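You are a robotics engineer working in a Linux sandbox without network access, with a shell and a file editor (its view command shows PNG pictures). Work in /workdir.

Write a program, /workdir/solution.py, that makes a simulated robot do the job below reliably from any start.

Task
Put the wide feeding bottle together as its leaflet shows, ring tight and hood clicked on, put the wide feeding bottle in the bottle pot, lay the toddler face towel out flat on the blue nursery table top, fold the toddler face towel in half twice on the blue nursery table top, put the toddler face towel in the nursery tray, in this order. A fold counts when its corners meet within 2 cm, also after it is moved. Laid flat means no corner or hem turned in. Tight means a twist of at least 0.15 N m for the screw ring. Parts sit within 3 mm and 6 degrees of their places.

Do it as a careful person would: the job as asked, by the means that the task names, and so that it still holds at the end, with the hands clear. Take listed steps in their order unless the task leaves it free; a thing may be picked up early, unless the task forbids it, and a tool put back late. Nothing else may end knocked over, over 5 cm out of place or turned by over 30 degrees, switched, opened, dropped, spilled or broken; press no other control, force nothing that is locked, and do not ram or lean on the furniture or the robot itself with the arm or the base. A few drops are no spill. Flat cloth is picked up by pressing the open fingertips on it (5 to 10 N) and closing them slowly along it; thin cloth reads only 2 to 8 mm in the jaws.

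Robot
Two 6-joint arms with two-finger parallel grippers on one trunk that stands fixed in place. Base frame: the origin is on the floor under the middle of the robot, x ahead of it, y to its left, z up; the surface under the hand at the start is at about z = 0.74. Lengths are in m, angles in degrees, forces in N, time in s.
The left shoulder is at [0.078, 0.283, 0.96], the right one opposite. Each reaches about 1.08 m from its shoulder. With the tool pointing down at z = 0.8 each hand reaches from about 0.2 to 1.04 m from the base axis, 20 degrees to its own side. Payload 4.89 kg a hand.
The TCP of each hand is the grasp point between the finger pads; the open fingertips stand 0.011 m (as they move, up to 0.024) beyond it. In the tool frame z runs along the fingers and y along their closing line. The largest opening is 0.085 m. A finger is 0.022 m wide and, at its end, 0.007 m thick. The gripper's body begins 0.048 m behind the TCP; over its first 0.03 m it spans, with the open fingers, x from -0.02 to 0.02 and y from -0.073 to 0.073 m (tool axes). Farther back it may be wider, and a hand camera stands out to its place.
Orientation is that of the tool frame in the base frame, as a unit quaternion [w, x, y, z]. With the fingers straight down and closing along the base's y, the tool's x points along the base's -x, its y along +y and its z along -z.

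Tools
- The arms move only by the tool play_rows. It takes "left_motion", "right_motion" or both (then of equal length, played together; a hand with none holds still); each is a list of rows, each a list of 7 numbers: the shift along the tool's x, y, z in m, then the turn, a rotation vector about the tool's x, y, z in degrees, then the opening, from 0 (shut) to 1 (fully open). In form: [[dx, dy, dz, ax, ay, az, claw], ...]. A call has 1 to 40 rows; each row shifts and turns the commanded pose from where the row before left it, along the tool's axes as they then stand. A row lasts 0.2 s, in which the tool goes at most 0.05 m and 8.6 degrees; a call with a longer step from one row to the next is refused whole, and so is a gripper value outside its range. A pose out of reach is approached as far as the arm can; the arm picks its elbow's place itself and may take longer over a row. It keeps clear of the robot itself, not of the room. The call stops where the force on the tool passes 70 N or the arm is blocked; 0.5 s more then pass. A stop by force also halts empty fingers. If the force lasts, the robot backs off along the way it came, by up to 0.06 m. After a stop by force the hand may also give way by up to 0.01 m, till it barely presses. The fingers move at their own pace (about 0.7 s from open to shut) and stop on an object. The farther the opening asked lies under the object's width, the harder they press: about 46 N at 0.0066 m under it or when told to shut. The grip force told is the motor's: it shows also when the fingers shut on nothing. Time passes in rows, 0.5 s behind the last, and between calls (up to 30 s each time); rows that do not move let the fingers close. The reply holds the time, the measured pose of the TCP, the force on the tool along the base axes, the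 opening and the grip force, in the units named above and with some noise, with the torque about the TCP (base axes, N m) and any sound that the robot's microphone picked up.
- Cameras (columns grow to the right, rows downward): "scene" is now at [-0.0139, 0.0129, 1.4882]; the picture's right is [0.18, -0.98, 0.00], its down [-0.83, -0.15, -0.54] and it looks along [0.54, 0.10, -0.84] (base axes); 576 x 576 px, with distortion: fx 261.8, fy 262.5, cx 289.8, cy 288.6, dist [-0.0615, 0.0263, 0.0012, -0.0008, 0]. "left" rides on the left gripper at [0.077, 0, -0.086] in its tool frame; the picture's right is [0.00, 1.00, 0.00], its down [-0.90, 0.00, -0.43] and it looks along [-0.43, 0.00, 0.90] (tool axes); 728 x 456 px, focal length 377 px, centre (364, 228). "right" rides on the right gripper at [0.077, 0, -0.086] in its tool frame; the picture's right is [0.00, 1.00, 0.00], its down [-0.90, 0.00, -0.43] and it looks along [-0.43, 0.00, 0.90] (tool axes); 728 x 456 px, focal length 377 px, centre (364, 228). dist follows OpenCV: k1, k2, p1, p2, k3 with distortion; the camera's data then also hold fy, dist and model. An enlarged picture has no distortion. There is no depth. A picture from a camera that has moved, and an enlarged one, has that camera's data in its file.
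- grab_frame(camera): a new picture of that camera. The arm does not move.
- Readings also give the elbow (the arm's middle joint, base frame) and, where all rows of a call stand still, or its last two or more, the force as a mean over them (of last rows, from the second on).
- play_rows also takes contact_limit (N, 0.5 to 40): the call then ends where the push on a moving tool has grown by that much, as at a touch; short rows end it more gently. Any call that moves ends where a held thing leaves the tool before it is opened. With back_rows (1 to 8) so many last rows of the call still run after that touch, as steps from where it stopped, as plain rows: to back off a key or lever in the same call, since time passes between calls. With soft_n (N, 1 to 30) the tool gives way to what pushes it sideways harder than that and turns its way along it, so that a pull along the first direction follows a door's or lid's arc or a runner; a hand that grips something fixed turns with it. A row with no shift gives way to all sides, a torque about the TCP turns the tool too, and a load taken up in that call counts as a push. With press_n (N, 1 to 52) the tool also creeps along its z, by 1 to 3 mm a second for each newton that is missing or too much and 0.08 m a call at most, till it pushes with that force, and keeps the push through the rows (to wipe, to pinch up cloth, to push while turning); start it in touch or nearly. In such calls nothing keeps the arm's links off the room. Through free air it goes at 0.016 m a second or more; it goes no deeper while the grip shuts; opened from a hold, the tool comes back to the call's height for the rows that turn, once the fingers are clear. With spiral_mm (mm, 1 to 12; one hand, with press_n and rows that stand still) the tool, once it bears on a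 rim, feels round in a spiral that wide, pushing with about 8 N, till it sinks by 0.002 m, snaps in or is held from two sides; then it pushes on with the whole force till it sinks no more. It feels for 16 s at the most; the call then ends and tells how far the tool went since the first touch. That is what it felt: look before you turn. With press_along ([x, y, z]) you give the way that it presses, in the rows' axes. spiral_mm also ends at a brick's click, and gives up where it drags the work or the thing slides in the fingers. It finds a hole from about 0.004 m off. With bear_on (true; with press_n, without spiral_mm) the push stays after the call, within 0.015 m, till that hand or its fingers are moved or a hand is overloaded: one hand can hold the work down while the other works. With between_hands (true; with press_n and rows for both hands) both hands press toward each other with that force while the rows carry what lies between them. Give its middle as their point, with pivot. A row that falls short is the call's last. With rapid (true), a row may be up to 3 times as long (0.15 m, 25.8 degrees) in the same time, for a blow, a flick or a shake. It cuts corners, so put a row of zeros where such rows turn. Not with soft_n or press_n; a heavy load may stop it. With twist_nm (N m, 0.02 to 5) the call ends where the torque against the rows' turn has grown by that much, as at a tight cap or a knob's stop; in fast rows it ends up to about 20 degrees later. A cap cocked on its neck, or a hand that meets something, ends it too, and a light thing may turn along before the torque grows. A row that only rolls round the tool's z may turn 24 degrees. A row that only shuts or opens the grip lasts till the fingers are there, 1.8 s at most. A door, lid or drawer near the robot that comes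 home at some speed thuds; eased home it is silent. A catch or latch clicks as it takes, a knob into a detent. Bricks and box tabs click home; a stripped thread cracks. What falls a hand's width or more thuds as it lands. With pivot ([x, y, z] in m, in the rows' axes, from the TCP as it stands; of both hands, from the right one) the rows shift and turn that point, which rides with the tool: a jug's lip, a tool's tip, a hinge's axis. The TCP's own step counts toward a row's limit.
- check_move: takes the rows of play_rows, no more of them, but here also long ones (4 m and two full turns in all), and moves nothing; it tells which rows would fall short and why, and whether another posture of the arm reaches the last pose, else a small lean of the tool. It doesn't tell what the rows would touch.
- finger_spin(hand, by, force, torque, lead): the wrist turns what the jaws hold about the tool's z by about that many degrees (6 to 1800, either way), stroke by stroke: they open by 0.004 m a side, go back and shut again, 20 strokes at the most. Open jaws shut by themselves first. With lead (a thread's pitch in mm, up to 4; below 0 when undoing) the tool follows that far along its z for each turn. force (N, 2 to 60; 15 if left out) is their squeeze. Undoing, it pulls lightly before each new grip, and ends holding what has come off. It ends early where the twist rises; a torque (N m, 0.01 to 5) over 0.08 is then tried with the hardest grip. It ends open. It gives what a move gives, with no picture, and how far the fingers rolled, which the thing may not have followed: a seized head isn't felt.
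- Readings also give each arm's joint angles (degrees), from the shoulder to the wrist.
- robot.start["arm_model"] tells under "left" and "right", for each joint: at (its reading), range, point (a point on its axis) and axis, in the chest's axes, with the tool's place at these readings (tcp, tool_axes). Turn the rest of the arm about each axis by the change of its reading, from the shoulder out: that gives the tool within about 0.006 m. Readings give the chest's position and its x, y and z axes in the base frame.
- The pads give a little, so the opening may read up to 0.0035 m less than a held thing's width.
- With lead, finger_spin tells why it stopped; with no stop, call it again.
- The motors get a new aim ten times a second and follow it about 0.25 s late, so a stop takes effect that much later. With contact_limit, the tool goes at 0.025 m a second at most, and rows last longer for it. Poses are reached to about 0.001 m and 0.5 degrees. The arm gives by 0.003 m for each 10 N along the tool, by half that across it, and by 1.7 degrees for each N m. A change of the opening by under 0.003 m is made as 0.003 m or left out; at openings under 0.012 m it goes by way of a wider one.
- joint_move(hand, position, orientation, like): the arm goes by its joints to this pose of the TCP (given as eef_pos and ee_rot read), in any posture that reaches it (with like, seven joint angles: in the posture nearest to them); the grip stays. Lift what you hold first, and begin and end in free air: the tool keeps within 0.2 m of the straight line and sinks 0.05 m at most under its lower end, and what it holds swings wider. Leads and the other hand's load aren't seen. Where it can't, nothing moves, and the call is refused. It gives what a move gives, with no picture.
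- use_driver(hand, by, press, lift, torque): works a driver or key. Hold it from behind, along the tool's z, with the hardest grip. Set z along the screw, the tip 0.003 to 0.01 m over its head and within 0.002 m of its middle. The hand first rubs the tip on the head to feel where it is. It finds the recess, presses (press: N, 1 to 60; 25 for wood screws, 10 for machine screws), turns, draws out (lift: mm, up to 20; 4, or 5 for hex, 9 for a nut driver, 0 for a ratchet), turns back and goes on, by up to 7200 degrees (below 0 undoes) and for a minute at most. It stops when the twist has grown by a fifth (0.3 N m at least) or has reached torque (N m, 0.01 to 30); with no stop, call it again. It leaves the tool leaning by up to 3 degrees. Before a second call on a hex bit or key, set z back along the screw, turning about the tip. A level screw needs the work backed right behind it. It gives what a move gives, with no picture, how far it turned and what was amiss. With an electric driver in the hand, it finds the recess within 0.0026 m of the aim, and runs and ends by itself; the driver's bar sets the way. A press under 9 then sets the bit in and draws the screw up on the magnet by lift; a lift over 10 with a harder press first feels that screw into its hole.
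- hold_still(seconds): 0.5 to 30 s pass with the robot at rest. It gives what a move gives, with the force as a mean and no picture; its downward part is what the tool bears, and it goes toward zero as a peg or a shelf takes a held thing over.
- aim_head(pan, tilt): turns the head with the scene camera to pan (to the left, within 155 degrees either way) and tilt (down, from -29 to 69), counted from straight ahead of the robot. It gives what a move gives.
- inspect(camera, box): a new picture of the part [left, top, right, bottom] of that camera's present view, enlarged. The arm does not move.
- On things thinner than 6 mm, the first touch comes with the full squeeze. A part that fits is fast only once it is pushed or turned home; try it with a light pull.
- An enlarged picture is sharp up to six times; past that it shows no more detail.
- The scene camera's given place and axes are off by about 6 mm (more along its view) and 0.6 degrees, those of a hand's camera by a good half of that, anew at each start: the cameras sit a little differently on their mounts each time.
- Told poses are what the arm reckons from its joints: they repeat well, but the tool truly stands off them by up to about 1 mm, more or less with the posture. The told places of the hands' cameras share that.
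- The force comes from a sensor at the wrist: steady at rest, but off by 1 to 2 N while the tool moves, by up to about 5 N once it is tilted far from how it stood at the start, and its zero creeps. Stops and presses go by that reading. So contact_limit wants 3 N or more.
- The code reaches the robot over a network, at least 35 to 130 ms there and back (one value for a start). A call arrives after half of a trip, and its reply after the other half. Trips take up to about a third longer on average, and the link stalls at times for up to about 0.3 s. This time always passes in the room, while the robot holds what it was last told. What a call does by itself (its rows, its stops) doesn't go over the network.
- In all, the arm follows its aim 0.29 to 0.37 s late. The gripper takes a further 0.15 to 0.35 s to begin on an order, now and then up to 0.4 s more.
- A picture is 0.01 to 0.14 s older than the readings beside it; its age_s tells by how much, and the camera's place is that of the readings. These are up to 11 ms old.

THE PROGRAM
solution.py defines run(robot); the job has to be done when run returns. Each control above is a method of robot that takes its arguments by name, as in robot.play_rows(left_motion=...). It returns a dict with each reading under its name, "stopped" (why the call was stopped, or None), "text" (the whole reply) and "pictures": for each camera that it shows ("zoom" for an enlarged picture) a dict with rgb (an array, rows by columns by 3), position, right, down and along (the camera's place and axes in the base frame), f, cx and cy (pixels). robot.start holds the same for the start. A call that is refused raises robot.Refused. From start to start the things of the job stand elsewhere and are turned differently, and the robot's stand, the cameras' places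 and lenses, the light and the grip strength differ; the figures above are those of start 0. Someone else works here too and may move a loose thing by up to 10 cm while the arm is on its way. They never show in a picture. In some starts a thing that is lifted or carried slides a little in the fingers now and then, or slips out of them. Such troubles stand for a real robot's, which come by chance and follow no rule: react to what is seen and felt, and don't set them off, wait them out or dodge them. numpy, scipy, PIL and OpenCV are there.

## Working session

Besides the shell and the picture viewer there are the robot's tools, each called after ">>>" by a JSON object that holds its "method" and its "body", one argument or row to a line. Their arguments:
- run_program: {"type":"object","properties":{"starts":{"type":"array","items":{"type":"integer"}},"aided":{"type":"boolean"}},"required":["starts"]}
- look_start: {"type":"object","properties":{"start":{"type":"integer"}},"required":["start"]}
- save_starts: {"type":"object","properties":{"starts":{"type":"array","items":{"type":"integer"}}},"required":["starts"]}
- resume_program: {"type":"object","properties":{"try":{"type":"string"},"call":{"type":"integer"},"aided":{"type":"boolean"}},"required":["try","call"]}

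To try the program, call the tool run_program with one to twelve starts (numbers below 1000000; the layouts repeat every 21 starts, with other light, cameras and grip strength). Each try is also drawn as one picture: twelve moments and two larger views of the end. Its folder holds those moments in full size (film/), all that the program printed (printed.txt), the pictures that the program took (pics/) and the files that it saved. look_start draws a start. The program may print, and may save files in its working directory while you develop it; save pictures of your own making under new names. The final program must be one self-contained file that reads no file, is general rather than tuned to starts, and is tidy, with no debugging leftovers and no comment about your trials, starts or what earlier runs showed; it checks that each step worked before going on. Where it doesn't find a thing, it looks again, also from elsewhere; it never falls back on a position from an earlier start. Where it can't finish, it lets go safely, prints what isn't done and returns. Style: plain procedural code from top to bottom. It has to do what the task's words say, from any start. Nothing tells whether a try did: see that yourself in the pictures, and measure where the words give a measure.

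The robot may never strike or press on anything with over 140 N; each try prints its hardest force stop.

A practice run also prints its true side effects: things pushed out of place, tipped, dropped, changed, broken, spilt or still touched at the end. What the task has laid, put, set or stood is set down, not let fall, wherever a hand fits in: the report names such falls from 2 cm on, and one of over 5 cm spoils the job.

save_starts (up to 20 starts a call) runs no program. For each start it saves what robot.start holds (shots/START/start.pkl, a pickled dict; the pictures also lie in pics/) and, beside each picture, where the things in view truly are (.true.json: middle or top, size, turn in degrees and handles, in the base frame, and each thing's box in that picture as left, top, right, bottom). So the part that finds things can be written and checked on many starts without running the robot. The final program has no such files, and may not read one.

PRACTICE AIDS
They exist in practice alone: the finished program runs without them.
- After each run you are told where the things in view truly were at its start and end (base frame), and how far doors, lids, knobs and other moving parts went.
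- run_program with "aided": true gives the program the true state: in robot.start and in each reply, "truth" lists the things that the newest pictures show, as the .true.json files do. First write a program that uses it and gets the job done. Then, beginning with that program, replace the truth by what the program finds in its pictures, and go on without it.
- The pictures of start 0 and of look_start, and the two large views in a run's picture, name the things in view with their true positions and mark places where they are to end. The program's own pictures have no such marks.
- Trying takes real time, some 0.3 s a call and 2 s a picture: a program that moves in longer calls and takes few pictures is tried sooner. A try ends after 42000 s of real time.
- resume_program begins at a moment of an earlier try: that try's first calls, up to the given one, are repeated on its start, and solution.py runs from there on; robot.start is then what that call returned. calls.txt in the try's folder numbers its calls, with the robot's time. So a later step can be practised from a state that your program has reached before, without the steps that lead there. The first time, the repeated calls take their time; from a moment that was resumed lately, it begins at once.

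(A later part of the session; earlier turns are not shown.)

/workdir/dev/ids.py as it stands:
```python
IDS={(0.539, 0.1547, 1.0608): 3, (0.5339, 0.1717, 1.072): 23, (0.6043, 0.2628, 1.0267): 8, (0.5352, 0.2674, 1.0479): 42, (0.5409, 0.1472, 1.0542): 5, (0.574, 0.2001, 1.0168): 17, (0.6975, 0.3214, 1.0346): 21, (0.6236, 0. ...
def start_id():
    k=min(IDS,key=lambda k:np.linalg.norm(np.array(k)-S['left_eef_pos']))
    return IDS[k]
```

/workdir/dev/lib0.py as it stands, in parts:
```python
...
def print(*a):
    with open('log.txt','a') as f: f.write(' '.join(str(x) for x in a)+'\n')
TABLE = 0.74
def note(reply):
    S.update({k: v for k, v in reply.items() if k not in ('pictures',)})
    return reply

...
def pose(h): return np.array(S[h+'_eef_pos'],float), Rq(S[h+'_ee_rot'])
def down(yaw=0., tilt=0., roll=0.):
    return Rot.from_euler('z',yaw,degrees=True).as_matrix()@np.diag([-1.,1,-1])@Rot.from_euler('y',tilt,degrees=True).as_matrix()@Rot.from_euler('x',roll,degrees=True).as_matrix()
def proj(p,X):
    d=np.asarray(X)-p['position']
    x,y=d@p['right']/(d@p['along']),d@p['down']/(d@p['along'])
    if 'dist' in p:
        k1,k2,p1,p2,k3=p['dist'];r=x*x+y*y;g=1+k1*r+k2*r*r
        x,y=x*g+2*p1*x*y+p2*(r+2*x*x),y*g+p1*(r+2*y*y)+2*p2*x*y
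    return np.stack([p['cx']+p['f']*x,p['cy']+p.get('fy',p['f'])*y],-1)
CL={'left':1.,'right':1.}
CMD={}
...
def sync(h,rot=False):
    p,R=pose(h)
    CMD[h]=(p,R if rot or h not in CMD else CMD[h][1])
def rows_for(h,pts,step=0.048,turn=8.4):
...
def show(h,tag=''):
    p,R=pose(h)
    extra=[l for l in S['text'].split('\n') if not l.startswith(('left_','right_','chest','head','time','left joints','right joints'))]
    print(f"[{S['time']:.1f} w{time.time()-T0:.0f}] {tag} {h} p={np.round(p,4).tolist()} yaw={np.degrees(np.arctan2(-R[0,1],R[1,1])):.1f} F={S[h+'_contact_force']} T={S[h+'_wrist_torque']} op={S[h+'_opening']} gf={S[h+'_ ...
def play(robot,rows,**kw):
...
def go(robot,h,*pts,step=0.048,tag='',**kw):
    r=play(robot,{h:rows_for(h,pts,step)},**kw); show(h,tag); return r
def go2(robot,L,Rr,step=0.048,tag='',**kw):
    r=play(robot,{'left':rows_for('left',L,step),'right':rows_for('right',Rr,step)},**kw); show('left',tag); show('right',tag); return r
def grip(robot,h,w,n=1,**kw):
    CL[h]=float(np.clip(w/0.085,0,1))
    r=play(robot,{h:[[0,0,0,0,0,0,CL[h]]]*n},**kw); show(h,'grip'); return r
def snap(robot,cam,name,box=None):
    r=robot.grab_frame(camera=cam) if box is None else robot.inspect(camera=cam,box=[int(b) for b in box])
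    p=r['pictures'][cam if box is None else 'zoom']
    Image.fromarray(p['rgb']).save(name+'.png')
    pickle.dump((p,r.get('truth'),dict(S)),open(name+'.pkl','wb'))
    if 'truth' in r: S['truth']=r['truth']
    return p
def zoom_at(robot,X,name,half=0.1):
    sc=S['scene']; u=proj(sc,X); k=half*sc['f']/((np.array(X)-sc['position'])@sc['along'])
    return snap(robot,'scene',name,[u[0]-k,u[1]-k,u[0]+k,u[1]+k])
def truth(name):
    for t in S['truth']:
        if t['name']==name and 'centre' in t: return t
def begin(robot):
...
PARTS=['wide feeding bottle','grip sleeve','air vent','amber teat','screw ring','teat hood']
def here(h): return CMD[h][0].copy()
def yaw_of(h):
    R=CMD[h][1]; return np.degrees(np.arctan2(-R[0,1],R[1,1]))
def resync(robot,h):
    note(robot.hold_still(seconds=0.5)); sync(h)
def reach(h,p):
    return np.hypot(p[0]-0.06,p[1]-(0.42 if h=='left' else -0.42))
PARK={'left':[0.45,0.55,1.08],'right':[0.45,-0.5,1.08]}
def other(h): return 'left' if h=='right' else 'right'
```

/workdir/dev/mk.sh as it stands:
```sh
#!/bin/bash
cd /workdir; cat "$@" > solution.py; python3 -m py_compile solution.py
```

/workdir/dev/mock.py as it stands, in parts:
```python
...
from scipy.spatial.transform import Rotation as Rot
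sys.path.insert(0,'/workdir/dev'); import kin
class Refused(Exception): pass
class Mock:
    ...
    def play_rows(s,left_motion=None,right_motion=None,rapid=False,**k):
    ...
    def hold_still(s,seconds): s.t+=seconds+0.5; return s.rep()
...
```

View /tmp/a.png

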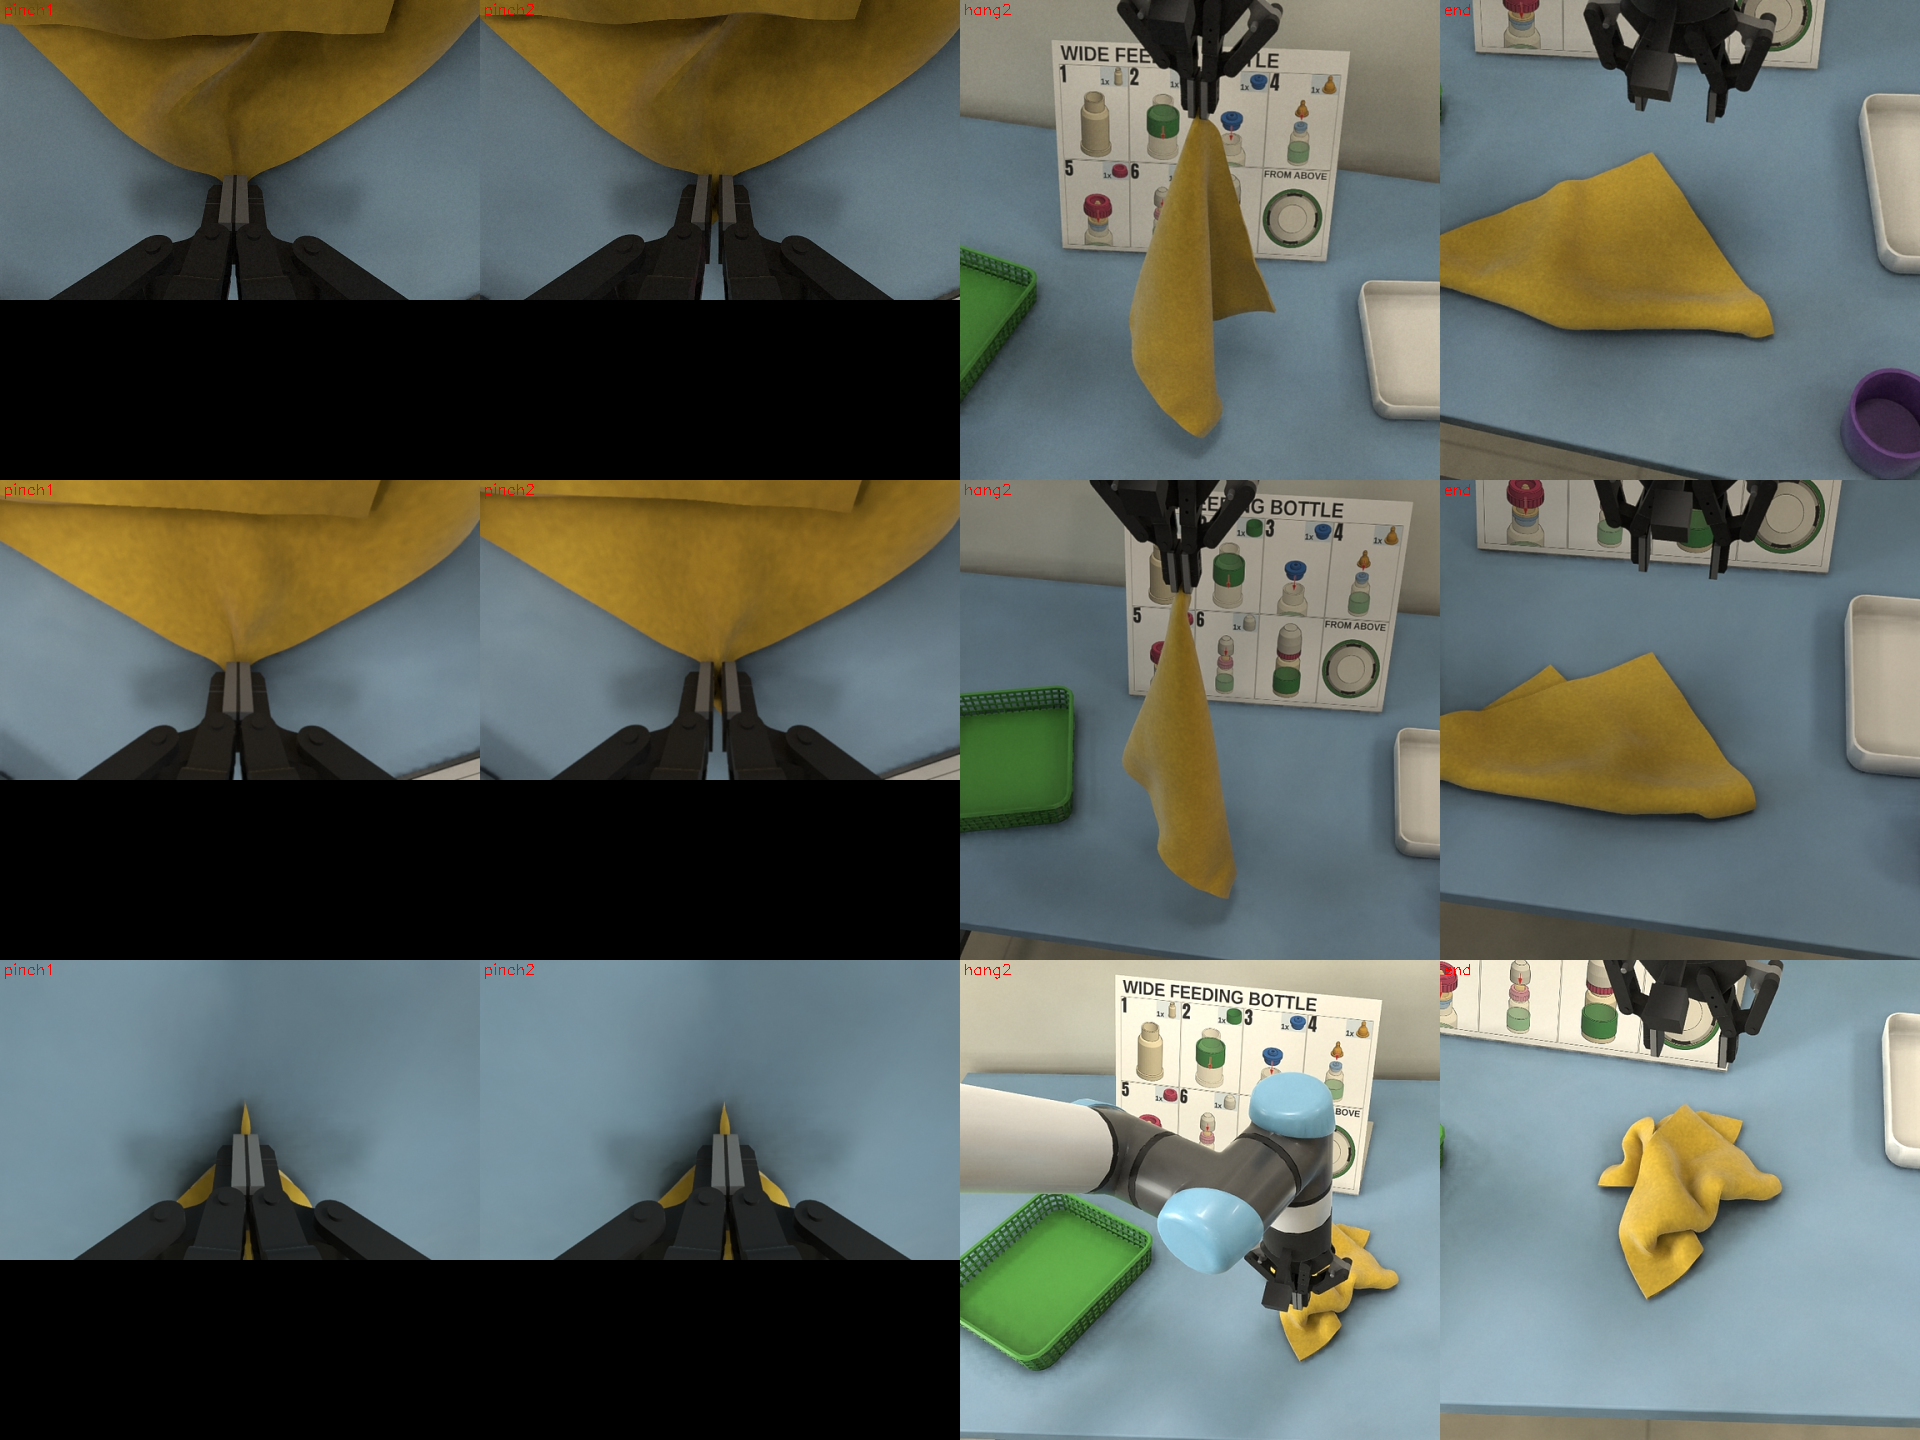

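```bash
cd /tmp; python3 -c "import mujoco; print(mujoco.__version__)"; python3 -m pip list 2>/dev/null | head -60
```

```text
3.10.0
```

```bash
cd /workdir
cat > dev/e4.py <<'E'
def still(robot,h,n=2): play(robot,{h:[[0,0,0,0,0,0,CL[h]]]*n})
def exact(robot,h,xy):
    for i in range(2):
        d=np.r_[np.array(xy)-pose(h)[0][:2],0]
        if np.abs(d).max()<0.00015: break
        go(robot,h,(CMD[h][0]+d,None),(None,None),tag='exact')
def two_grips(robot,h,xy,z,op,cl,yaw,cl2=None,turn=90):
    go(robot,h,([*xy,z+0.04],down(yaw+turn),op),([*xy,z],None,None,0.02),(None,None),(None,None))
    grip(robot,h,cl); p1,R1=pose(h)
    go(robot,h,(None,None,op),(None,down(yaw)),(None,None),(None,None,cl if cl2 is None else cl2),tag='second')
    p2,R2=pose(h); d=R1[:2,1]
    return p2[:2]+d*((p1-p2)[:2]@d)

def bottle_exp(robot,sid):
    T={n:np.array(truth(n)['centre']) for n in PARTS+['bottle pot']}
    h='right'
    B=T['wide feeding bottle'][:2].copy()+[0.002,-0.002]
    def rep(name,cam=h):
        snap(robot,cam,name)
        print('TRUE',name,[ (t['name'][-6:],t['centre'],t['tilt'],t['yaw']) for t in S['truth'] if t['name'] in T and 'centre' in t and np.linalg.norm(np.array(t['centre'][:2])-here(h)[:2])<0.06])
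    def centre_bottle(name):
        go(robot,h,([*here(h)[:2],max(0.91,here(h)[2])],None),([*B,0.91],None))
        B[:]=two_grips(robot,h,B,0.850,0.055,0.033,0)
        go(robot,h,(None,None,0.055),([*here(h)[:2],0.91],None),(None,None)); rep(name); print('B',B)
    def yaw_for(c):
        d=B-c
        return np.degrees(np.arctan2(d[1],d[0])) if np.linalg.norm(d)<0.15 else 0
    def fetch(n,z,op,cl,cl2,hi):
        c=T[n][:2]+[0.002,0.002]; y=yaw_for(c); tag=n.split()[-1]
        y=(y+90)%180-90 if np.linalg.norm(B-c)>0.15 else y
        if y<-90: y+=360
        go(robot,h,([*here(h)[:2],max(0.91,here(h)[2])],None),([*c,0.91],down(y if abs(y)<90 else 89),op),(None,down(y)),([*c,0.84],None),(None,None))
        rep(tag+'_above')
        P=two_grips(robot,h,c,TABLE+z,op,cl,y-40,cl2,turn=90)
        off=pose(h)[1].T@np.r_[P-pose(h)[0][:2],0]
        rep(tag+'_held')
        return off
    def over(off,hi,yaw=0):
        go(robot,h,([*here(h)[:2],hi],None),([*B,hi],down(yaw)),(None,None),(None,None))
        exact(robot,h,B-(pose(h)[1]@off)[:2])
    go2(robot,[(PARK['left'],down())],[([*B,0.91],down())])
    rep('first')
    centre_bottle('centred0')
    # sleeve
    zs,cl={0:(0.022,0.052),6:(0.022,0.046),12:(0.030,0.050),3:(0.026,0.048)}[sid]
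    off=fetch('grip sleeve',zs,0.075,0.056,cl,0)
    p=here(h)
    go(robot,h,(p+[0,0,0.012],None,None,0.006),(None,None),(None,None)); rep('sleeve_up')
    note(robot.hold_still(seconds=2)); show(h); rep('sleeve_up2')
    go(robot,h,(p+[0,0,0.04],None,None,0.02),(p+[0,0,0.01],None,None,0.03),(None,None)); rep('sleeve_up3')
    over(off*0,0.845+zs+0.015); rep('sleeve_over')
    go(robot,h,([*here(h)[:2],0.808],None),step=0.005,contact_limit=3); rep('sleeve_down')
    if S['stopped']:
        grip(robot,h,0.054); rep('sleeve_relaxed')
        go(robot,h,([*here(h)[:2],0.808],None),step=0.005,contact_limit=4); rep('sleeve_down2')
    go(robot,h,(None,None,0.07),([*B,0.91],None),(None,None)); rep('sleeve_on')
    centre_bottle('centred1')
    off=fetch('air vent',0.032,0.055,0.033,0.030,0)
    over(off,0.89); rep('vent_over')
    go(robot,h,([*here(h)[:2],0.858],None),step=0.003,contact_limit=4); rep('vent_down')
    go(robot,h,(None,None,0.055),([*B,0.91],None),(None,None)); rep('vent_on')
    # teat
    if sid in (0,6): zt,c1,c2={0:0.0225,6:0.0215}[sid],0.033,0.032
    else: zt,c1,c2={12:0.028,3:0.034}[sid],0.024,{12:0.018,3:0.0}[sid]
    off=fetch('amber teat',zt,0.05,c1,c2,0)
    p=here(h)
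    go(robot,h,(p+[0,0,0.012],None,None,0.006),(None,None),(None,None)); rep('teat_up')
    over(off,0.85+zt+0.015); rep('teat_over')
    go(robot,h,([*here(h)[:2],0.845+zt],None),step=0.002,contact_limit=3); rep('teat_down')
    go(robot,h,(None,None,0.055),([*B,0.91],None),(None,None)); rep('teat_on')
    centre_bottle('centred2')
    off=fetch('screw ring',0.022,0.068,0.046,0,0)
    over(off,0.92,100); rep('ring_over')
    go(robot,h,([*here(h)[:2],0.882],None),(None,None),(None,None),step=0.015)
    C=B-(pose(h)[1]@off)[:2]
    for k,d in enumerate({0:[(0,0),(0.5,0),(0,1.0),(0,0)],6:[(0,0),(-0.5,0),(-1,0),(0,0)],12:[(0,0),(0,0.5),(1.5,0),(0,0)],3:[(0,0),(0,-0.5),(0,-1.5),(0,0)]}[sid]):
        exact(robot,h,C+np.array(d)/1000); still(robot,h,3); show(h,'free')
        go(robot,h,([*here(h)[:2],0.855],None),step=0.002,contact_limit=4,tag=f'offset {d}')
        note(robot.play_rows(right_motion=[[0,0,0,0,0,0,0]]*3,press_n=8)); show(h,'pressed'); print('TORQUE',S['right_wrist_torque']); sync(h); CMD[h]=(CMD[h][0]-[0,0,0.0035],CMD[h][1])
        rep(f'ring_down{k}')
        if k<3: go(robot,h,([*here(h)[:2],0.882],None),(None,None),(None,None),step=0.008); print('TORQUE',S['right_wrist_torque'])
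    if pose(h)[0][2]>0.868:
        r=note(robot.play_rows(right_motion=[[0,0,0,0,0,0,0]]*3,press_n=10,spiral_mm=3)); show(h,'spiral'); sync(h); rep('ring_spiral')
    def roll(a,step=8,lead=0.,**kw):
        n=int(np.ceil(abs(a)/step))
        r=note(robot.play_rows(right_motion=[[0,0,lead*a/n/360,0,0,a/n,CL[h]]]*n,**kw)); sync(h,True); show(h,f'roll {a} {kw}'); return r
    roll(200,20,press_n=8); rep('ring_turned')
    H=np.array([0.55,-0.05,0.98]); Q=down(-75,-80)
    z0=pose(h)[0][2]-TABLE
    CMD[h]=(CMD[h][0],down(yaw_of(h)))
    go(robot,h,([*B,TABLE+z0+0.015],None),step=0.005)
    resync(robot,h); rep('lifted')
    top=H+[0,0,z0-0.062]
    go2(robot,[(H-0.12*Q[:,2]+[0,0,0.03],Q,0.085),(H-0.07*Q[:,2],None)],[([*B,top[2]],None),(top,down(-100))])
    snap(robot,'left','holder_view')
    go(robot,'left',(H,None),step=0.02)
    grip(robot,'left',0); show(h)
    zoom_at(robot,top-[0,0,0.04],'two_hands_zoom',0.13)
    for k in range(5):
        grip(robot,h,0.062); roll(-(130-yaw_of(h)),23.5); grip(robot,h,0)
        r=roll(240,12,0.003,twist_nm=0.25); show('left')
        if r['stopped']: break
    rep('tight')
    CMD[h]=(CMD[h][0],down(yaw_of(h)))
    go(robot,'left',(None,None,0.085),(H-0.09*Q[:,2],None),(H-0.15*Q[:,2]+[0,0,0.05],None),(PARK['left'],down()))
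    go(robot,h,([*B,here(h)[2]],down()),([*B,TABLE+z0+0.005],None))
    go(robot,h,([*B,TABLE+z0-0.02],None),step=0.003,contact_limit=4); resync(robot,h); B[:]=pose(h)[0][:2]
    go(robot,h,(None,None,0.07),([*B,0.93],None),(None,None)); rep('stood')
    off=fetch('teat hood',0.04,0.07,0.047,0,0)
    over(off,0.945); rep('hood_over')
    go(robot,h,([*here(h)[:2],0.87],None),step=0.003,contact_limit=5); rep('hood_down')
    r=note(robot.play_rows(right_motion=[[0,0,0,0,0,0,0]]*4,press_n=40)); show(h,'pressed'); sync(h); zh=here(h)[2]; CMD[h]=(CMD[h][0]-[0,0,0.017],CMD[h][1])
    go(robot,h,([*here(h)[:2],zh+0.03],None),step=0.015); resync(robot,h); show(h); rep('hood_lifted')
    P=T['bottle pot'][:2]
    go(robot,h,([*here(h)[:2],zh+0.09],None),([*P,zh+0.09],None),(None,None)); rep('pot_over')
    go(robot,h,([*P,zh-0.01],None),step=0.005,contact_limit=4)
    go(robot,h,(None,None,0.075),([*P,0.98],None),(None,None)); rep('pot_in')
    zoom_at(robot,[*P,0.82],'pot_zoom',0.12)

def clear_parts(robot):
    tray=np.array(truth('nursery tray')['centre'])
    go2(robot,[(PARK['left'],down())],[(None,down())],step=0.14,rapid=True)
    for i,n in enumerate(PARTS):
        t=truth(n); c=np.array(t['centre'][:2]); h='right' if reach('right',c)<0.88 else 'left'
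        if h=='left': go(robot,'right',(PARK['right'],None),step=0.14,rapid=True)
        z=max(0.765,t['foot_top_z'][1]-0.015)
        go(robot,h,([*c,0.90],None,0.085),(None,None),([*c,z],None,None,0.07),(None,None),step=0.14,rapid=True)
        grip(robot,h,0)
        d=[tray[0]-0.2+0.06*i,tray[1]-0.22] if h=='right' else [0.5+0.05*i,0.78+tray[1]+0.3-0.05]
        go(robot,h,([*c,0.92],None),([*d,0.92],None),([*d,z+0.01],None),(None,None,0.085),(None,None),(None,None),(None,None),(None,None),([*d,0.92],None),step=0.14,rapid=True)
        if h=='left': go(robot,'left',(PARK['left'],None),step=0.14,rapid=True)
    go(robot,'right',(PARK['right'],None),step=0.14,rapid=True)

def unit(v): v=np.array(v,float); return v/np.linalg.norm(v)
def outline(pic,M):
    g=np.arange(-0.32,0.32,0.001); X,Y=np.meshgrid(M[0]+g,M[1]+g,indexing='ij')
    uv=proj(pic,np.stack([X,Y,X*0+0.743],-1)).astype(np.float32)
    im=cv2.GaussianBlur(cv2.remap(pic['rgb'],uv[...,0],uv[...,1],cv2.INTER_LINEAR).astype(np.float32),(0,0),1)
    r,gr,b=im[...,0],im[...,1],im[...,2]
    m=((r-b)>0.3*(r+b)+3)&(r>0.95*gr)&(gr>0.55*r)
    c=max(cv2.findContours(m.astype(np.uint8),cv2.RETR_EXTERNAL,cv2.CHAIN_APPROX_NONE)[0],key=cv2.contourArea)
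    P=c[:,0,::-1]*0.001-0.32+M[:2]
    s=np.r_[0,np.cumsum(np.linalg.norm(np.diff(np.vstack([P,P[:1]]),axis=0),axis=1))]; t=np.arange(0,s[-1],0.002)
    P=np.stack([np.interp(t,s[:-1],P[:,i],period=s[-1]) for i in (0,1)],1)
    if (P[:,0]*np.roll(P[:,1],-1)-P[:,1]*np.roll(P[:,0],-1)).sum()<0: P=P[::-1]
    a=np.roll(P,-12,0)-P; b=np.roll(P,12,0)-P
    ang=np.degrees(np.arctan2(a[:,0]*b[:,1]-a[:,1]*b[:,0],(a*b).sum(1)))%360
    n=len(P); out=[]
    for i in range(n):
        if ang[i]<135 and ang[i]<=ang[np.arange(i-10,i+11)%n].min() and not any(np.linalg.norm(o['p']-P[i])<0.01 for o in out):
            out.append(dict(p=P[i],e=[unit(P[(i+20)%n]-P[(i+3)%n]),unit(P[(i-20)%n]-P[(i-3)%n])],ang=ang[i]))
    return P,out,cv2.contourArea(c)*1e-6
AWAY={'left':[0.45,0.45,1.0],'right':[0.45,-0.35,1.0]}
def hands(robot,paths,tag='',step=0.048,**kw):
    r=play(robot,{h:rows_for(h,paths[h],step) for h in paths},**kw)
    for h in paths: show(h,tag)
    return r
def together(robot,pts,tag='',step=0.048,**kw):
    rows={h:[] for h in pts[0]}
    for w in pts:
        n=1
        for h in w:
            keep=CMD[h],CL[h]; n=max(n,len(rows_for(h,[w[h]],step))); CMD[h],CL[h]=keep
        for h in w:
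            p,R=CMD[h]; q=p if w[h][0] is None else np.array(w[h][0]); Q=R if w[h][1] is None else w[h][1]
            rv=Rot.from_matrix(R.T@Q).as_rotvec()
            for i in range(1,n+1): rows[h]+=rows_for(h,[(p+(q-p)*i/n,R@Rot.from_rotvec(rv*i/n).as_matrix(),*w[h][2:3])],0.0481)[:99]
    r=play(robot,rows,**kw)
    for h in rows: show(h,tag)
    return r
def look(robot,name,M):
    hands(robot,{h:[([*here(h)[:2],max(0.9,here(h)[2])],None),(AWAY[h],down(-45 if h=='left' else 45))] for h in AWAY if np.linalg.norm(here(h)-AWAY[h])>0.02} or {'left':[(None,None)]},step=0.09,rapid=True)
    pic=zoom_at(robot,M,name,0.3); t=truth('toddler face towel'); C=np.array(t['own_corners'])
    print('TOWEL',name,t['own_corners'],t['lies_open'],t['top_z'])
    P,cs,area=outline(pic,M)
    for c in cs:
        d=np.linalg.norm(C[:,:2]-c['p'],axis=1); c['k']=int(d.argmin()) if d.min()<0.025 and C[d.argmin(),2]<0.762 else None
        if c['k'] is not None: c['p']=C[c['k'],:2]; c['alone']=np.sort(np.linalg.norm(C[:,:2]-c['p'],axis=1))[1]>0.035
    print('area',round(area,4),[(c['k'],np.round(c['p'],3).tolist(),round(c['ang'])) for c in cs])
    return C,cs,t['lies_open'],P
def yaw_closing(h,n):
    y=np.degrees(np.arctan2(-n[0],n[1])); mid=-70 if h=='left' else 70
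    return (y-mid+90)%180-90+mid
def pinch(robot,spots,w,f=7,name='pinch',top=0.772):
    together(robot,[{h:([*here(h)[:2],max(here(h)[2],0.87)],None) for h in spots},{h:([*s[0],0.87],down(s[1]),w) for h,s in spots.items()},{h:([*s[0],0.81],None) for h,s in spots.items()},{h:(None,None) for h in spots}])
    for h in spots: snap(robot,h,name+'_pre_'+h)
    hands(robot,{h:[([*s[0],top],None,None,0.02)] for h,s in spots.items()})
    n=8
    play(robot,{h:[[0,0,0,0,0,0,w/0.085]]*2+[[0,0,0,0,0,0,w/0.085*(1-(i+1)/n)] for i in range(n)]+[[0,0,0,0,0,0,0]] for h in spots},press_n=f)
    for h in spots: CL[h]=0.; show(h,f'pinched w={w}'); snap(robot,h,name+'_'+h)
    hands(robot,{h:[([*here(h)[:2],here(h)[2]+0.025],None,None,0.0125),(None,None),(None,None)] for h in spots})
    for h in spots: sync(h)
    return all(S[h+'_opening']>0.0015 for h in spots)
def let_go(robot,hs,w,press):
    if press:
        n=5
        play(robot,{h:[[0,0,0,0,0,0,0]]*2+[[0,0,0,0,0,0,w/0.085*(i+1)/n] for i in range(n)] for h in hs},press_n=press)
        for h in hs: CL[h]=w/0.085; show(h,'opened')
    else: hands(robot,{h:[(None,None,w)] for h in hs})
    hands(robot,{h:[([*here(h)[:2],here(h)[2]+0.03],None,None,0.015),([*here(h)[:2],0.88],None)] for h in hs})
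    for h in hs: sync(h)
def drag_lay(robot,h,M,L,name):
    s=1 if h=='left' else -1
    a=np.array([M[0]-0.02,M[1]+s*(L/2-0.0)]); z=TABLE+0.022+L+0.03
    go(robot,h,([*here(h)[:2],min(z,1.02)],None),([*a,z],down(-s*45)),(None,None),(None,None))
    zoom_at(robot,[*a,0.95],name+'_hang',0.3); t=truth('toddler face towel'); print('HANG',t['own_corners'],t['lies_open'])
    L=min(L,z-0.022-min(c[2] for c in t['own_corners']))
    a2=np.array([M[0]-0.02,M[1]+s*(L/2+0.01)])
    go(robot,h,([*a2,TABLE+0.022+L+0.01],None),([a2[0],a2[1]-s*0.3*L,TABLE+0.022+0.78*L],None,None,0.035),([a2[0],a2[1]-s*(L+0.01),TABLE+0.032],None,None,0.035))
    let_go(robot,[h],0.05,0)
def towel_exp(robot,sid):
    V={2:0,12:1,13:2,16:3,17:4,18:5,19:6,20:7,10:8}[sid]
    b,w=[(0.025,0.06),(0.035,0.06),(0.015,0.07),(0.03,0.075)][V%4]; a=0.018
    t=truth('toddler face towel'); c=np.array(t['centre']); top=t['top_z']
    tb=[t for t in S['truth'] if t['name']=='blue nursery table top'][0]['top']
    tray=truth('nursery tray'); bas=truth('small towel basket')
    M=np.array([tb[0]-0.14,(tray['centre'][1]+bas['centre'][1])/2,0.74]); print('M',M,'b,w',b,w)
    clear_parts(robot)
    L='left'
    if V%2:
        for dz in (0.02,0.035,0.05):
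            go(robot,L,([*c[:2],0.9],down(),0.06),([*c[:2],top-dz+0.016],None,None,0.025)); grip(robot,L,0)
            if S['left_opening']>0.0015: break
        drag_lay(robot,L,M,0.34,'heap')
    else:
        pinch(robot,{L:(c[:2],0)},0.06,name='heap',top=0.795); drag_lay(robot,L,M,0.26,'heap')
    good=0; fails=0
    for it in range(6):
        C,cs,op,P=look(robot,f'look{it}',M)
        if op>0.97 and good: break
        real=[c for c in cs if c['k'] is not None and c['alone']]
        pairs=[(p,q) for p in real for q in real if (p['k']-q['k'])%2 and p['p'][1]>q['p'][1] and np.linalg.norm(p['p']-q['p'])>0.2]
        bb,ww=(b,w) if not fails else (0.04,0.075)
        if pairs:
            p,q=min(pairs,key=lambda s:abs(s[0]['ang']-88)+abs(s[1]['ang']-88)-30*abs(unit(s[0]['p']-s[1]['p'])[1]))
            u=unit(p['p']-q['p']); spots={}
            n=np.array([u[1],-u[0]]); side=np.sign((P.mean(0)-p['p'])@n); n*=side
            for h,c,s in (('left',p,-1),('right',q,1)):
                e=max(c['e'],key=lambda e:s*e@u); m=np.array([e[1],-e[0]]); m*=np.sign(m@(c['e'][0]+c['e'][1]))
                spots[h]=(c['p']+e*(a if c['ang']>70 else 0.03)+m*(bb if c['ang']>70 else 0.012),yaw_closing(h,m))
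            if not pinch(robot,spots,ww,name=f'pair{it}'):
                fails+=1; let_go(robot,spots,0.05,0); continue
            fails=0
            x0=M[0]+side*0.13; z=TABLE+0.33; D=0.24
            mid=(here('left')+here('right'))[:2]/2
            together(robot,[{h:([*(mid+(here(h)[:2]-mid)*0.97),0.95],None) for h in spots},{h:([x0,M[1]+s*D/2,z],down(-s*90)) for h,s in (('left',1),('right',-1))}],step=0.04)
            together(robot,[{h:([x0,M[1]+s*0.142,z],None) for h,s in (('left',1),('right',-1))}],step=0.003,contact_limit=3,tag='stretch')
            D=here('left')[1]-here('right')[1]-(0.012 if S['stopped'] else 0.004); print('width',D)
            zoom_at(robot,[x0,M[1],0.92],f'pair{it}_hang',0.3); t=truth('toddler face towel'); print('HANG',t['own_corners'],t['lies_open'])
            together(robot,[{h:([x,M[1]+s*D/2,zz],None) for h,s in (('left',1),('right',-1))} for x,zz in ((x0,TABLE+0.295),(x0-side*0.08,TABLE+0.235),(x0-side*0.25,TABLE+0.05),(x0-side*0.26,TABLE+0.032))],step=0.03)
            let_go(robot,spots,ww,4 if V%3 else 0); good+=1
        else:
            c=min(real or cs,key=lambda c:abs(c['ang']-85)+(0 if c['k'] is None else 2000*(C[c['k'],2]-0.743)))
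            h='left' if c['p'][1]>M[1]-0.05 else 'right'
            e,m=c['e']; m=np.array([e[1],-e[0]]); m*=np.sign(m@(c['e'][0]+c['e'][1]))
            if not pinch(robot,{h:(c['p']+e*a+m*bb,yaw_closing(h,m))},ww,name=f'one{it}'):
                fails+=1; let_go(robot,[h],0.05,0); continue
            fails=0
            drag_lay(robot,h,M,0.39,f'one{it}')
    else:
        C,cs,op,P=look(robot,'look6',M)
        if op<0.9: return
    Q=C[:,:2]; k=min(range(4),key=lambda k:(Q[k]+Q[(k+1)%4])[0]*(1 if V%2 else -1))
    src=[k,(k+1)%4]; dst=[(k+3)%4,(k+2)%4]
    if Q[src[0],1]<Q[src[1],1]: src=src[::-1]; dst=dst[::-1]
    def fold(spots,ends,name,bb,ww):
        for k in range(2):
            if pinch(robot,spots,ww,name=name+str(k)): break
            let_go(robot,spots,ww,4); ww=0.078
        st={h:here(h)[:2] for h in spots}; span=np.mean([np.linalg.norm(ends[h]-st[h]) for h in spots])
        together(robot,[{h:([*(st[h]+(ends[h]-st[h])*f),TABLE+0.034+hh*0.105],None) for h in spots} for f,hh in ((0.12,0.5),(0.35,0.9),(0.6,0.9),(0.88,0.5),(1,0))],step=0.02)
        zoom_at(robot,M,name+'_held',0.3); print('HELD',truth('toddler face towel')['own_corners'])
        let_go(robot,spots,0.05,0)
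    spots={}; ends={}
    for h,i,j,o in (('left',src[0],dst[0],src[1]),('right',src[1],dst[1],src[0])):
        e=unit(Q[o]-Q[i]); m=unit(Q[j]-Q[i])
        spots[h]=(Q[i]+e*a+m*b,yaw_closing(h,m)); ends[h]=Q[j]+e*a-m*(b+w/2-0.015)
    fold(spots,ends,'foldA',b,w)
    C,cs,op,P=look(robot,'folded1',M); Q=C[:,:2]; print('GAPS',[np.round(Q[i]-Q[j],3).tolist() for i,j in zip(src,dst)],'along',np.round(m,2))
    m=unit(Q[dst[1]]-Q[dst[0]]); e=np.array([m[1],-m[0]]); e*=np.sign(e@(P.mean(0)-Q[dst[0]])); wid=((P-Q[dst[0]])@e).max(); print('strip',wid)
    if V in (2,5):
        hs=['right','left']
        spots={h:(Q[dst[0]]+e*d+m*b,yaw_closing(h,m)) for h,d in zip(hs,(0.012,0.135))}
        for h in hs:
            o=spots[other(h)][0]-spots[h][0]; y=spots[h][1]
            if np.array([-np.cos(np.radians(y)),-np.sin(np.radians(y))])@o>0: spots[h]=(spots[h][0],y+(180 if h=='right' else -180))
        ends={h:Q[dst[1]]+e*d-m*(b+w/2-0.015) for h,d in zip(hs,(0.012,0.135))}
        together(robot,[{h:([*(s[0]+(s[0]-spots[other(h)][0])*0.6),0.9],down(s[1]/2)) for h,s in spots.items()},{h:(None,down(s[1])) for h,s in spots.items()}])
    else:
        spots={'left':(Q[dst[0]]+e*0.07+m*b,yaw_closing('left',m))}; ends={'left':Q[dst[1]]+e*0.07-m*(b+w/2-0.015)}
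    fold(spots,ends,'foldB',b,w)
    C,cs,op,P=look(robot,'folded2',M); Q=C[:,:2]; print('GAPS',np.round(Q-Q[dst[1]],3).tolist(),'along',np.round(m,2))
    K=Q[dst[1]]; ext=((K-P)@m).max(); print('extent',ext)
    mode=V%3
    spot=K+e*0.07-m*{0:ext-0.02,1:0.025,2:0.075}[mode]; body={0:m,1:-m,2:m}[mode]
    h='right'; y=yaw_closing(h,m)
    pinch(robot,{h:(spot,y)},0.075,name='stack',top=0.785)
    T=np.array(tray['centre'][:2]); ty=np.radians((tray['yaw']+45)%90-45); v=np.array([-np.sin(ty),np.cos(ty)]); v*=np.sign(v@body)
    y2=y+np.degrees(np.arctan2(body[0]*v[1]-body[1]*v[0],body@v))
    go(robot,h,([*(spot+body*0.04),0.86],None,None,0.02),([*(spot+body*0.04),0.95],None,None,0.03),([*(T+v*0.05),0.95],down(y2),None,0.03),(None,None))
    zoom_at(robot,[*T,0.85],'stack_hang',0.2); print('HANG',truth('toddler face towel')['own_corners'])
    if mode==2: go(robot,h,([*T,0.85],None),([*T,0.785],None),step=0.015)
    else: go(robot,h,([*(T+v*0.06),0.90],None),([*(T+v*0.02),0.865],None),([*(T-v*0.05),0.785],None),step=0.015)
    let_go(robot,[h],0.075,4 if V>3 else 0)
    C,cs,op,P=look(robot,'in_tray',np.r_[T,0.74]); print('GAPS',np.round(C-C[dst[1]],3).tolist())

def run(robot):
    begin(robot)
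    sid=start_id(); print('start',sid)
    try:
        if sid in (0,6,3): bottle_exp(robot,sid)
        else: towel_exp(robot,sid)
    except Exception:
        import traceback; print(traceback.format_exc()); raise
    print('wall',time.strftime('%H:%M:%S'))
E
dev/mk.sh dev/lib0.py dev/ids.py dev/e4.py; python3 dev/mock.py 0 6 3 2>&1 | tail -20
python3 - <<'E'
import sys,pickle,os,importlib.util,numpy as np
os.chdir('/tmp/mock')
sp=importlib.util.spec_from_file_location('sol','/workdir/solution.py'); m=importlib.util.module_from_spec(sp); sp.loader.exec_module(m)
for s in (13,15,2,16,8):
    p,t,S=pickle.load(open(f'/workdir/runs/007_start{s}/end.pkl','rb'))
    t=[x for x in t if 'face' in x['name']][0]
    P,cs,a=m.outline(p,np.array(t['centre']))
    print(s,a,[(c['p'].round(3).tolist(),round(c['ang'])) for c in cs],t['own_corners'])
E
```

```text
call 8 right out of reach 0.193 [0.66  0.098 0.84 ] [ 31.  49.   0.  64. 113.  90. 148.]
call 12 right out of reach 0.069 [0.66  0.098 0.762] [ 31.  54.   0.  67. 121.  90. 175.]
call 14 right out of reach 0.069 [0.66  0.098 0.774] [ 31.  54.   0.  66. 120.  90. 175.]
call 18 right out of reach 0.069 [0.66  0.098 0.772] [ 31.  54.   0.  67. 120.  90. 175.]
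call 20 right out of reach 0.069 [ 0.595 -0.029  0.882] [ 24.  30.   0.  91. 121.  90.  24.]
call 46 right out of reach 0.200 [ 0.638 -0.033  0.774] [ 23.  42.   0.  89. 131.  90. 147.]
call 48 right out of reach 0.324 [ 0.638 -0.033  0.774] [  23.   42.    0.   89.  131.   90. -123.]
call 64 right out of reach 0.127 [0.636 0.055 0.84 ] [ 29.  43.   0.  76. 119.  90. 161.]
call 68 right out of reach 0.135 [0.636 0.055 0.762] [ 29.  49.   0.  78. 127.  90. 175.]
call 70 right out of reach 0.576 [ 0.55  -0.042  0.92 ] [ 25.  22.   0.  97. 119.  90. -75.]
0 ok 152 calls 244 s
6 ok 157 calls 246 s
3 ok 152 calls 244 s
13 0.045899499999999996 [([0.379, -0.009], 91), ([0.57, 0.156], 97), ([0.414, 0.349], 109), ([0.359, 0.327], 117)] [[0.477, 0.247, 0.743], [0.361, 0.398, 0.757], [0.569, 0.154, 0.743], [0.374, -0.01, 0.752]]
15 0.044601999999999996 [([0.472, -0.035], 110), ([0.656, 0.095], 92), ([0.62, 0.203], 88), ([0.534, 0.303], 104), ([0.457, 0.282], 119)] [[0.611, 0.191, 0.747], [0.46, 0.35, 0.753], [0.647, 0.084, 0.744], [0.491, -0.027, 0.744]]
2 0.024392499999999998 [([0.502, -0.023], 131), ([0.588, -0.105], 95), ([0.674, -0.067], 95), ([0.697, -0.002], 103), ([0.674, 0.045], 103), ([0.581, 0.086], 71), ([0.445, 0.029], 87)] [[0.577, 0.092, 0.743], [0.672, -0.064, 0.744], [0.671, 0.002, 0.771], [0.44, 0.035, 0.744]]
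16 0.042649 [([0.459, -0.078], 103), ([0.682, -0.107], 94), ([0.757, 0.165], 114), ([0.698, 0.182], 94), ([0.455, -0.032], 135)] [[0.695, 0.18, 0.743], [0.563, -0.036, 0.754], [0.457, -0.081, 0.743], [0.678, -0.111, 0.744]]
8 0.0232255 [([0.479, -0.001], 90), ([0.516, -0.064], 91), ([0.596, -0.074], 104), ([0.664, 0.096], 95), ([0.465, 0.061], 110)] [[0.666, 0.096, 0.743], [0.578, -0.027, 0.743], [0.657, 0.027, 0.755], [0.443, 0.045, 0.785]]
```

```bash
cd /workdir; python3 - <<'E'
s=open('dev/e4.py').read()
s=s.replace("""        c=T[n][:2]+[0.002,0.002]; y=yaw_for(c); tag=n.split()[-1]
        y=(y+90)%180-90 if np.linalg.norm(B-c)>0.15 else y
        if y<-90: y+=360
        go(robot,h,([*here(h)[:2],max(0.91,here(h)[2])],None),([*c,0.91],down(y if abs(y)<90 else 89),op),(None,down(y)),([*c,0.84],None),(None,None))
""","""        c=T[n][:2]+[0.002,0.002]; y=0; tag=n.split()[-1]
        go(robot,h,([*here(h)[:2],max(0.91,here(h)[2])],None),([*c,0.91],down(y),op),([*c,0.84],None),(None,None))
""")
s=s.replace("""    centre_bottle('centred0')
""","""    tr=np.array(truth('nursery tray')['centre'][:2]); front=[t for t in S['truth'] if t['name']=='blue nursery table top'][0]['top'][0]-0.365
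    N=max(([x,y] for x in np.arange(front+0.06,front+0.38,0.01) for y in np.arange(-0.1,0.3,0.01) if reach(h,[x,y])<0.8),key=lambda q:min([np.linalg.norm(T[n][:2]-q) for n in T if 'feeding' not in n]+[np.linalg.norm(tr-q)-0.05]))
    print('spot',N)
    go(robot,h,([*B,0.85],None,0.06,0.02),(None,None),(None,None,0),([*B,0.92],None),([*N,0.92],None),([*N,0.855],None,None,0.02),(None,None),([*N,0.85],None),(None,None),(None,None,0.055))
    B[:]=np.array(N)+0.002
    centre_bottle('centred0')
""")
open('dev/e4.py','w').write(s)
E
dev/mk.sh dev/lib0.py dev/ids.py dev/e4.py; python3 dev/mock.py 0 6 3 2>&1 | tail -20; grep spot /tmp/mock/log.txt | tail -3
cat > /tmp/mt.py <<'E'
import sys,os,importlib.util,numpy as np
sys.path.insert(0,'/workdir/dev'); import mock
os.chdir('/tmp/mock')
for sid in (2,12,13,16,17,18,19,20,10):
    sp=importlib.util.spec_from_file_location('sol','/workdir/solution.py'); m=importlib.util.module_from_spec(sp); sp.loader.exec_module(m)
    r=mock.Mock(sid); n=[0]
    old=r.rep
    def rep(old=old,**k):
        d=old(**k); d['left_opening']=max(d['left_opening'],0.003); d['right_opening']=max(d['right_opening'],0.003); return d
    r.rep=rep
    def look(robot,name,M):
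        m.hands(robot,{h:[(m.AWAY[h],m.down(-45 if h=='left' else 45))] for h in m.AWAY})
        n[0]+=1
        C=np.array([[.15,.15,0],[.15,-.15,0],[-.15,-.15,0],[-.15,.15,0]])+M
        cs=[dict(p=C[i,:2],k=i,alone=True,ang=90,e=[m.unit((C[(i+1)%4]-C[i])[:2]),m.unit((C[(i-1)%4]-C[i])[:2])]) for i in range(4)]
        if n[0]==1: cs=cs[sid%4:sid%4+1]
        return C,cs,1 if n[0]>2 else 0.5,C[:,:2]
    m.look=look
    sys.stderr.write(f'== {sid}\n'); m.run(r); print(sid,r.n,r.t)
E
python3 /tmp/mt.py 2>&1 | tail -60
```

```text
0 ok 153 calls 245 s
6 ok 158 calls 248 s
3 ok 153 calls 249 s
spot [np.float64(0.35000000000000003), np.float64(0.2899999999999998)]
spot [np.float64(0.6600000000000004), np.float64(0.029999999999999943)]
spot [np.float64(0.35000000000000003), np.float64(0.2899999999999998)]
== 2
== 12
== 13
call 74 left out of reach 0.036 [0.524 0.301 0.9  ] [  -2.    7.    0.  121.  128.   90. -175.]
call 75 left out of reach 0.037 [0.45 0.3  0.81] [  -2.    9.    0.  137.  147.   90. -175.]
call 78 left out of reach 0.037 [0.45  0.3   0.772] [  -2.   16.    0.  139.  155.   90. -175.]
call 79 left out of reach 0.037 [0.45  0.3   0.772] [  -2.   16.    0.  139.  155.   90. -175.]
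call 82 left out of reach 0.037 [0.45  0.3   0.797] [  -2.   12.    0.  138.  149.   90. -175.]
call 83 left out of reach 0.030 [0.45  0.05  0.774] [  29.   27.    0.  118.  145.   90. -151.]
== 16
== 17
== 18
call 70 right out of reach 0.908 [0.877 0.168 0.9  ] [ 24.  97.   0.   2.  46.  75. 175.]
call 71 right out of reach 0.504 [0.803 0.168 0.81 ] [ 29.  90.   0.   2.  77.  85. 175.]
call 74 right out of reach 0.240 [0.803 0.168 0.772] [ 29.  92.   0.   2.  80.  86. 175.]
call 75 right out of reach 0.236 [0.803 0.168 0.772] [ 29.  92.   0.   2.  80.  86. 175.]
call 78 right out of reach 0.242 [0.803 0.168 0.797] [ 29.  91.   0.   2.  78.  85. 175.]
call 79 right out of reach 0.220 [ 0.803 -0.046  0.774] [ 17.  59.   0.  56. 115.  90. 175.]
call 81 right out of reach 0.117 [ 0.803 -0.046  0.774] [ 17.  59.   0.  56. 115.  90. 175.]
call 82 right out of reach 0.117 [ 0.803 -0.046  0.88 ] [ 17.  53.   0.  51. 104.  90. 175.]
call 83 right out of reach 0.682 [ 0.45 -0.35  1.  ] [-10. -13.   0. 123. 110.  90. -55.]
== 19
== 20
== 10
2 95 170.89999999999998
12 91 164.69999999999996
13 100 177.59999999999997
16 91 168.5
17 95 171.09999999999997
18 96 174.2
19 95 172.1
20 91 167.7
10 95 171.29999999999995
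```

```bash
cd /workdir; python3 - <<'E'
s=open('dev/e4.py').read()
s=s.replace("""    if Q[src[0],1]<Q[src[1],1]: src=src[::-1]; dst=dst[::-1]
""","""    if Q[src[0],1]<Q[src[1],1]: src=src[::-1]; dst=dst[::-1]
    if V in (2,5):
        k=max(range(4),key=lambda k:(Q[k]+Q[(k+1)%4])[1]); src=[k,(k+1)%4]; dst=[(k+3)%4,(k+2)%4]
        if Q[src[0],0]<Q[src[1],0]: src=src[::-1]; dst=dst[::-1]
""")
open('dev/e4.py','w').write(s)
E
dev/mk.sh dev/lib0.py dev/ids.py dev/e4.py; python3 /tmp/mt.py 2>&1 | tail -30
```

```text
== 2
== 12
== 13
== 16
== 17
== 18
call 90 right out of reach 0.028 [ 0.825 -0.305  0.95 ] [  -1.   41.    0.   62.  103.   90. -175.]
call 92 right out of reach 0.026 [ 0.826 -0.255  0.785] [   2.   52.    0.   69.  120.   90. -175.]
call 93 right out of reach 0.009 [ 0.826 -0.255  0.785] [   2.   52.    0.   69.  120.   90. -175.]
call 94 right out of reach 0.009 [ 0.826 -0.255  0.882] [   2.   46.    0.   64.  110.   90. -175.]
== 19
== 20
== 10
2 95 170.89999999999998
12 91 164.69999999999996
13 100 175.19999999999993
16 91 168.5
17 95 171.09999999999997
18 96 175.2
19 95 172.1
20 91 167.7
10 95 171.29999999999995
```

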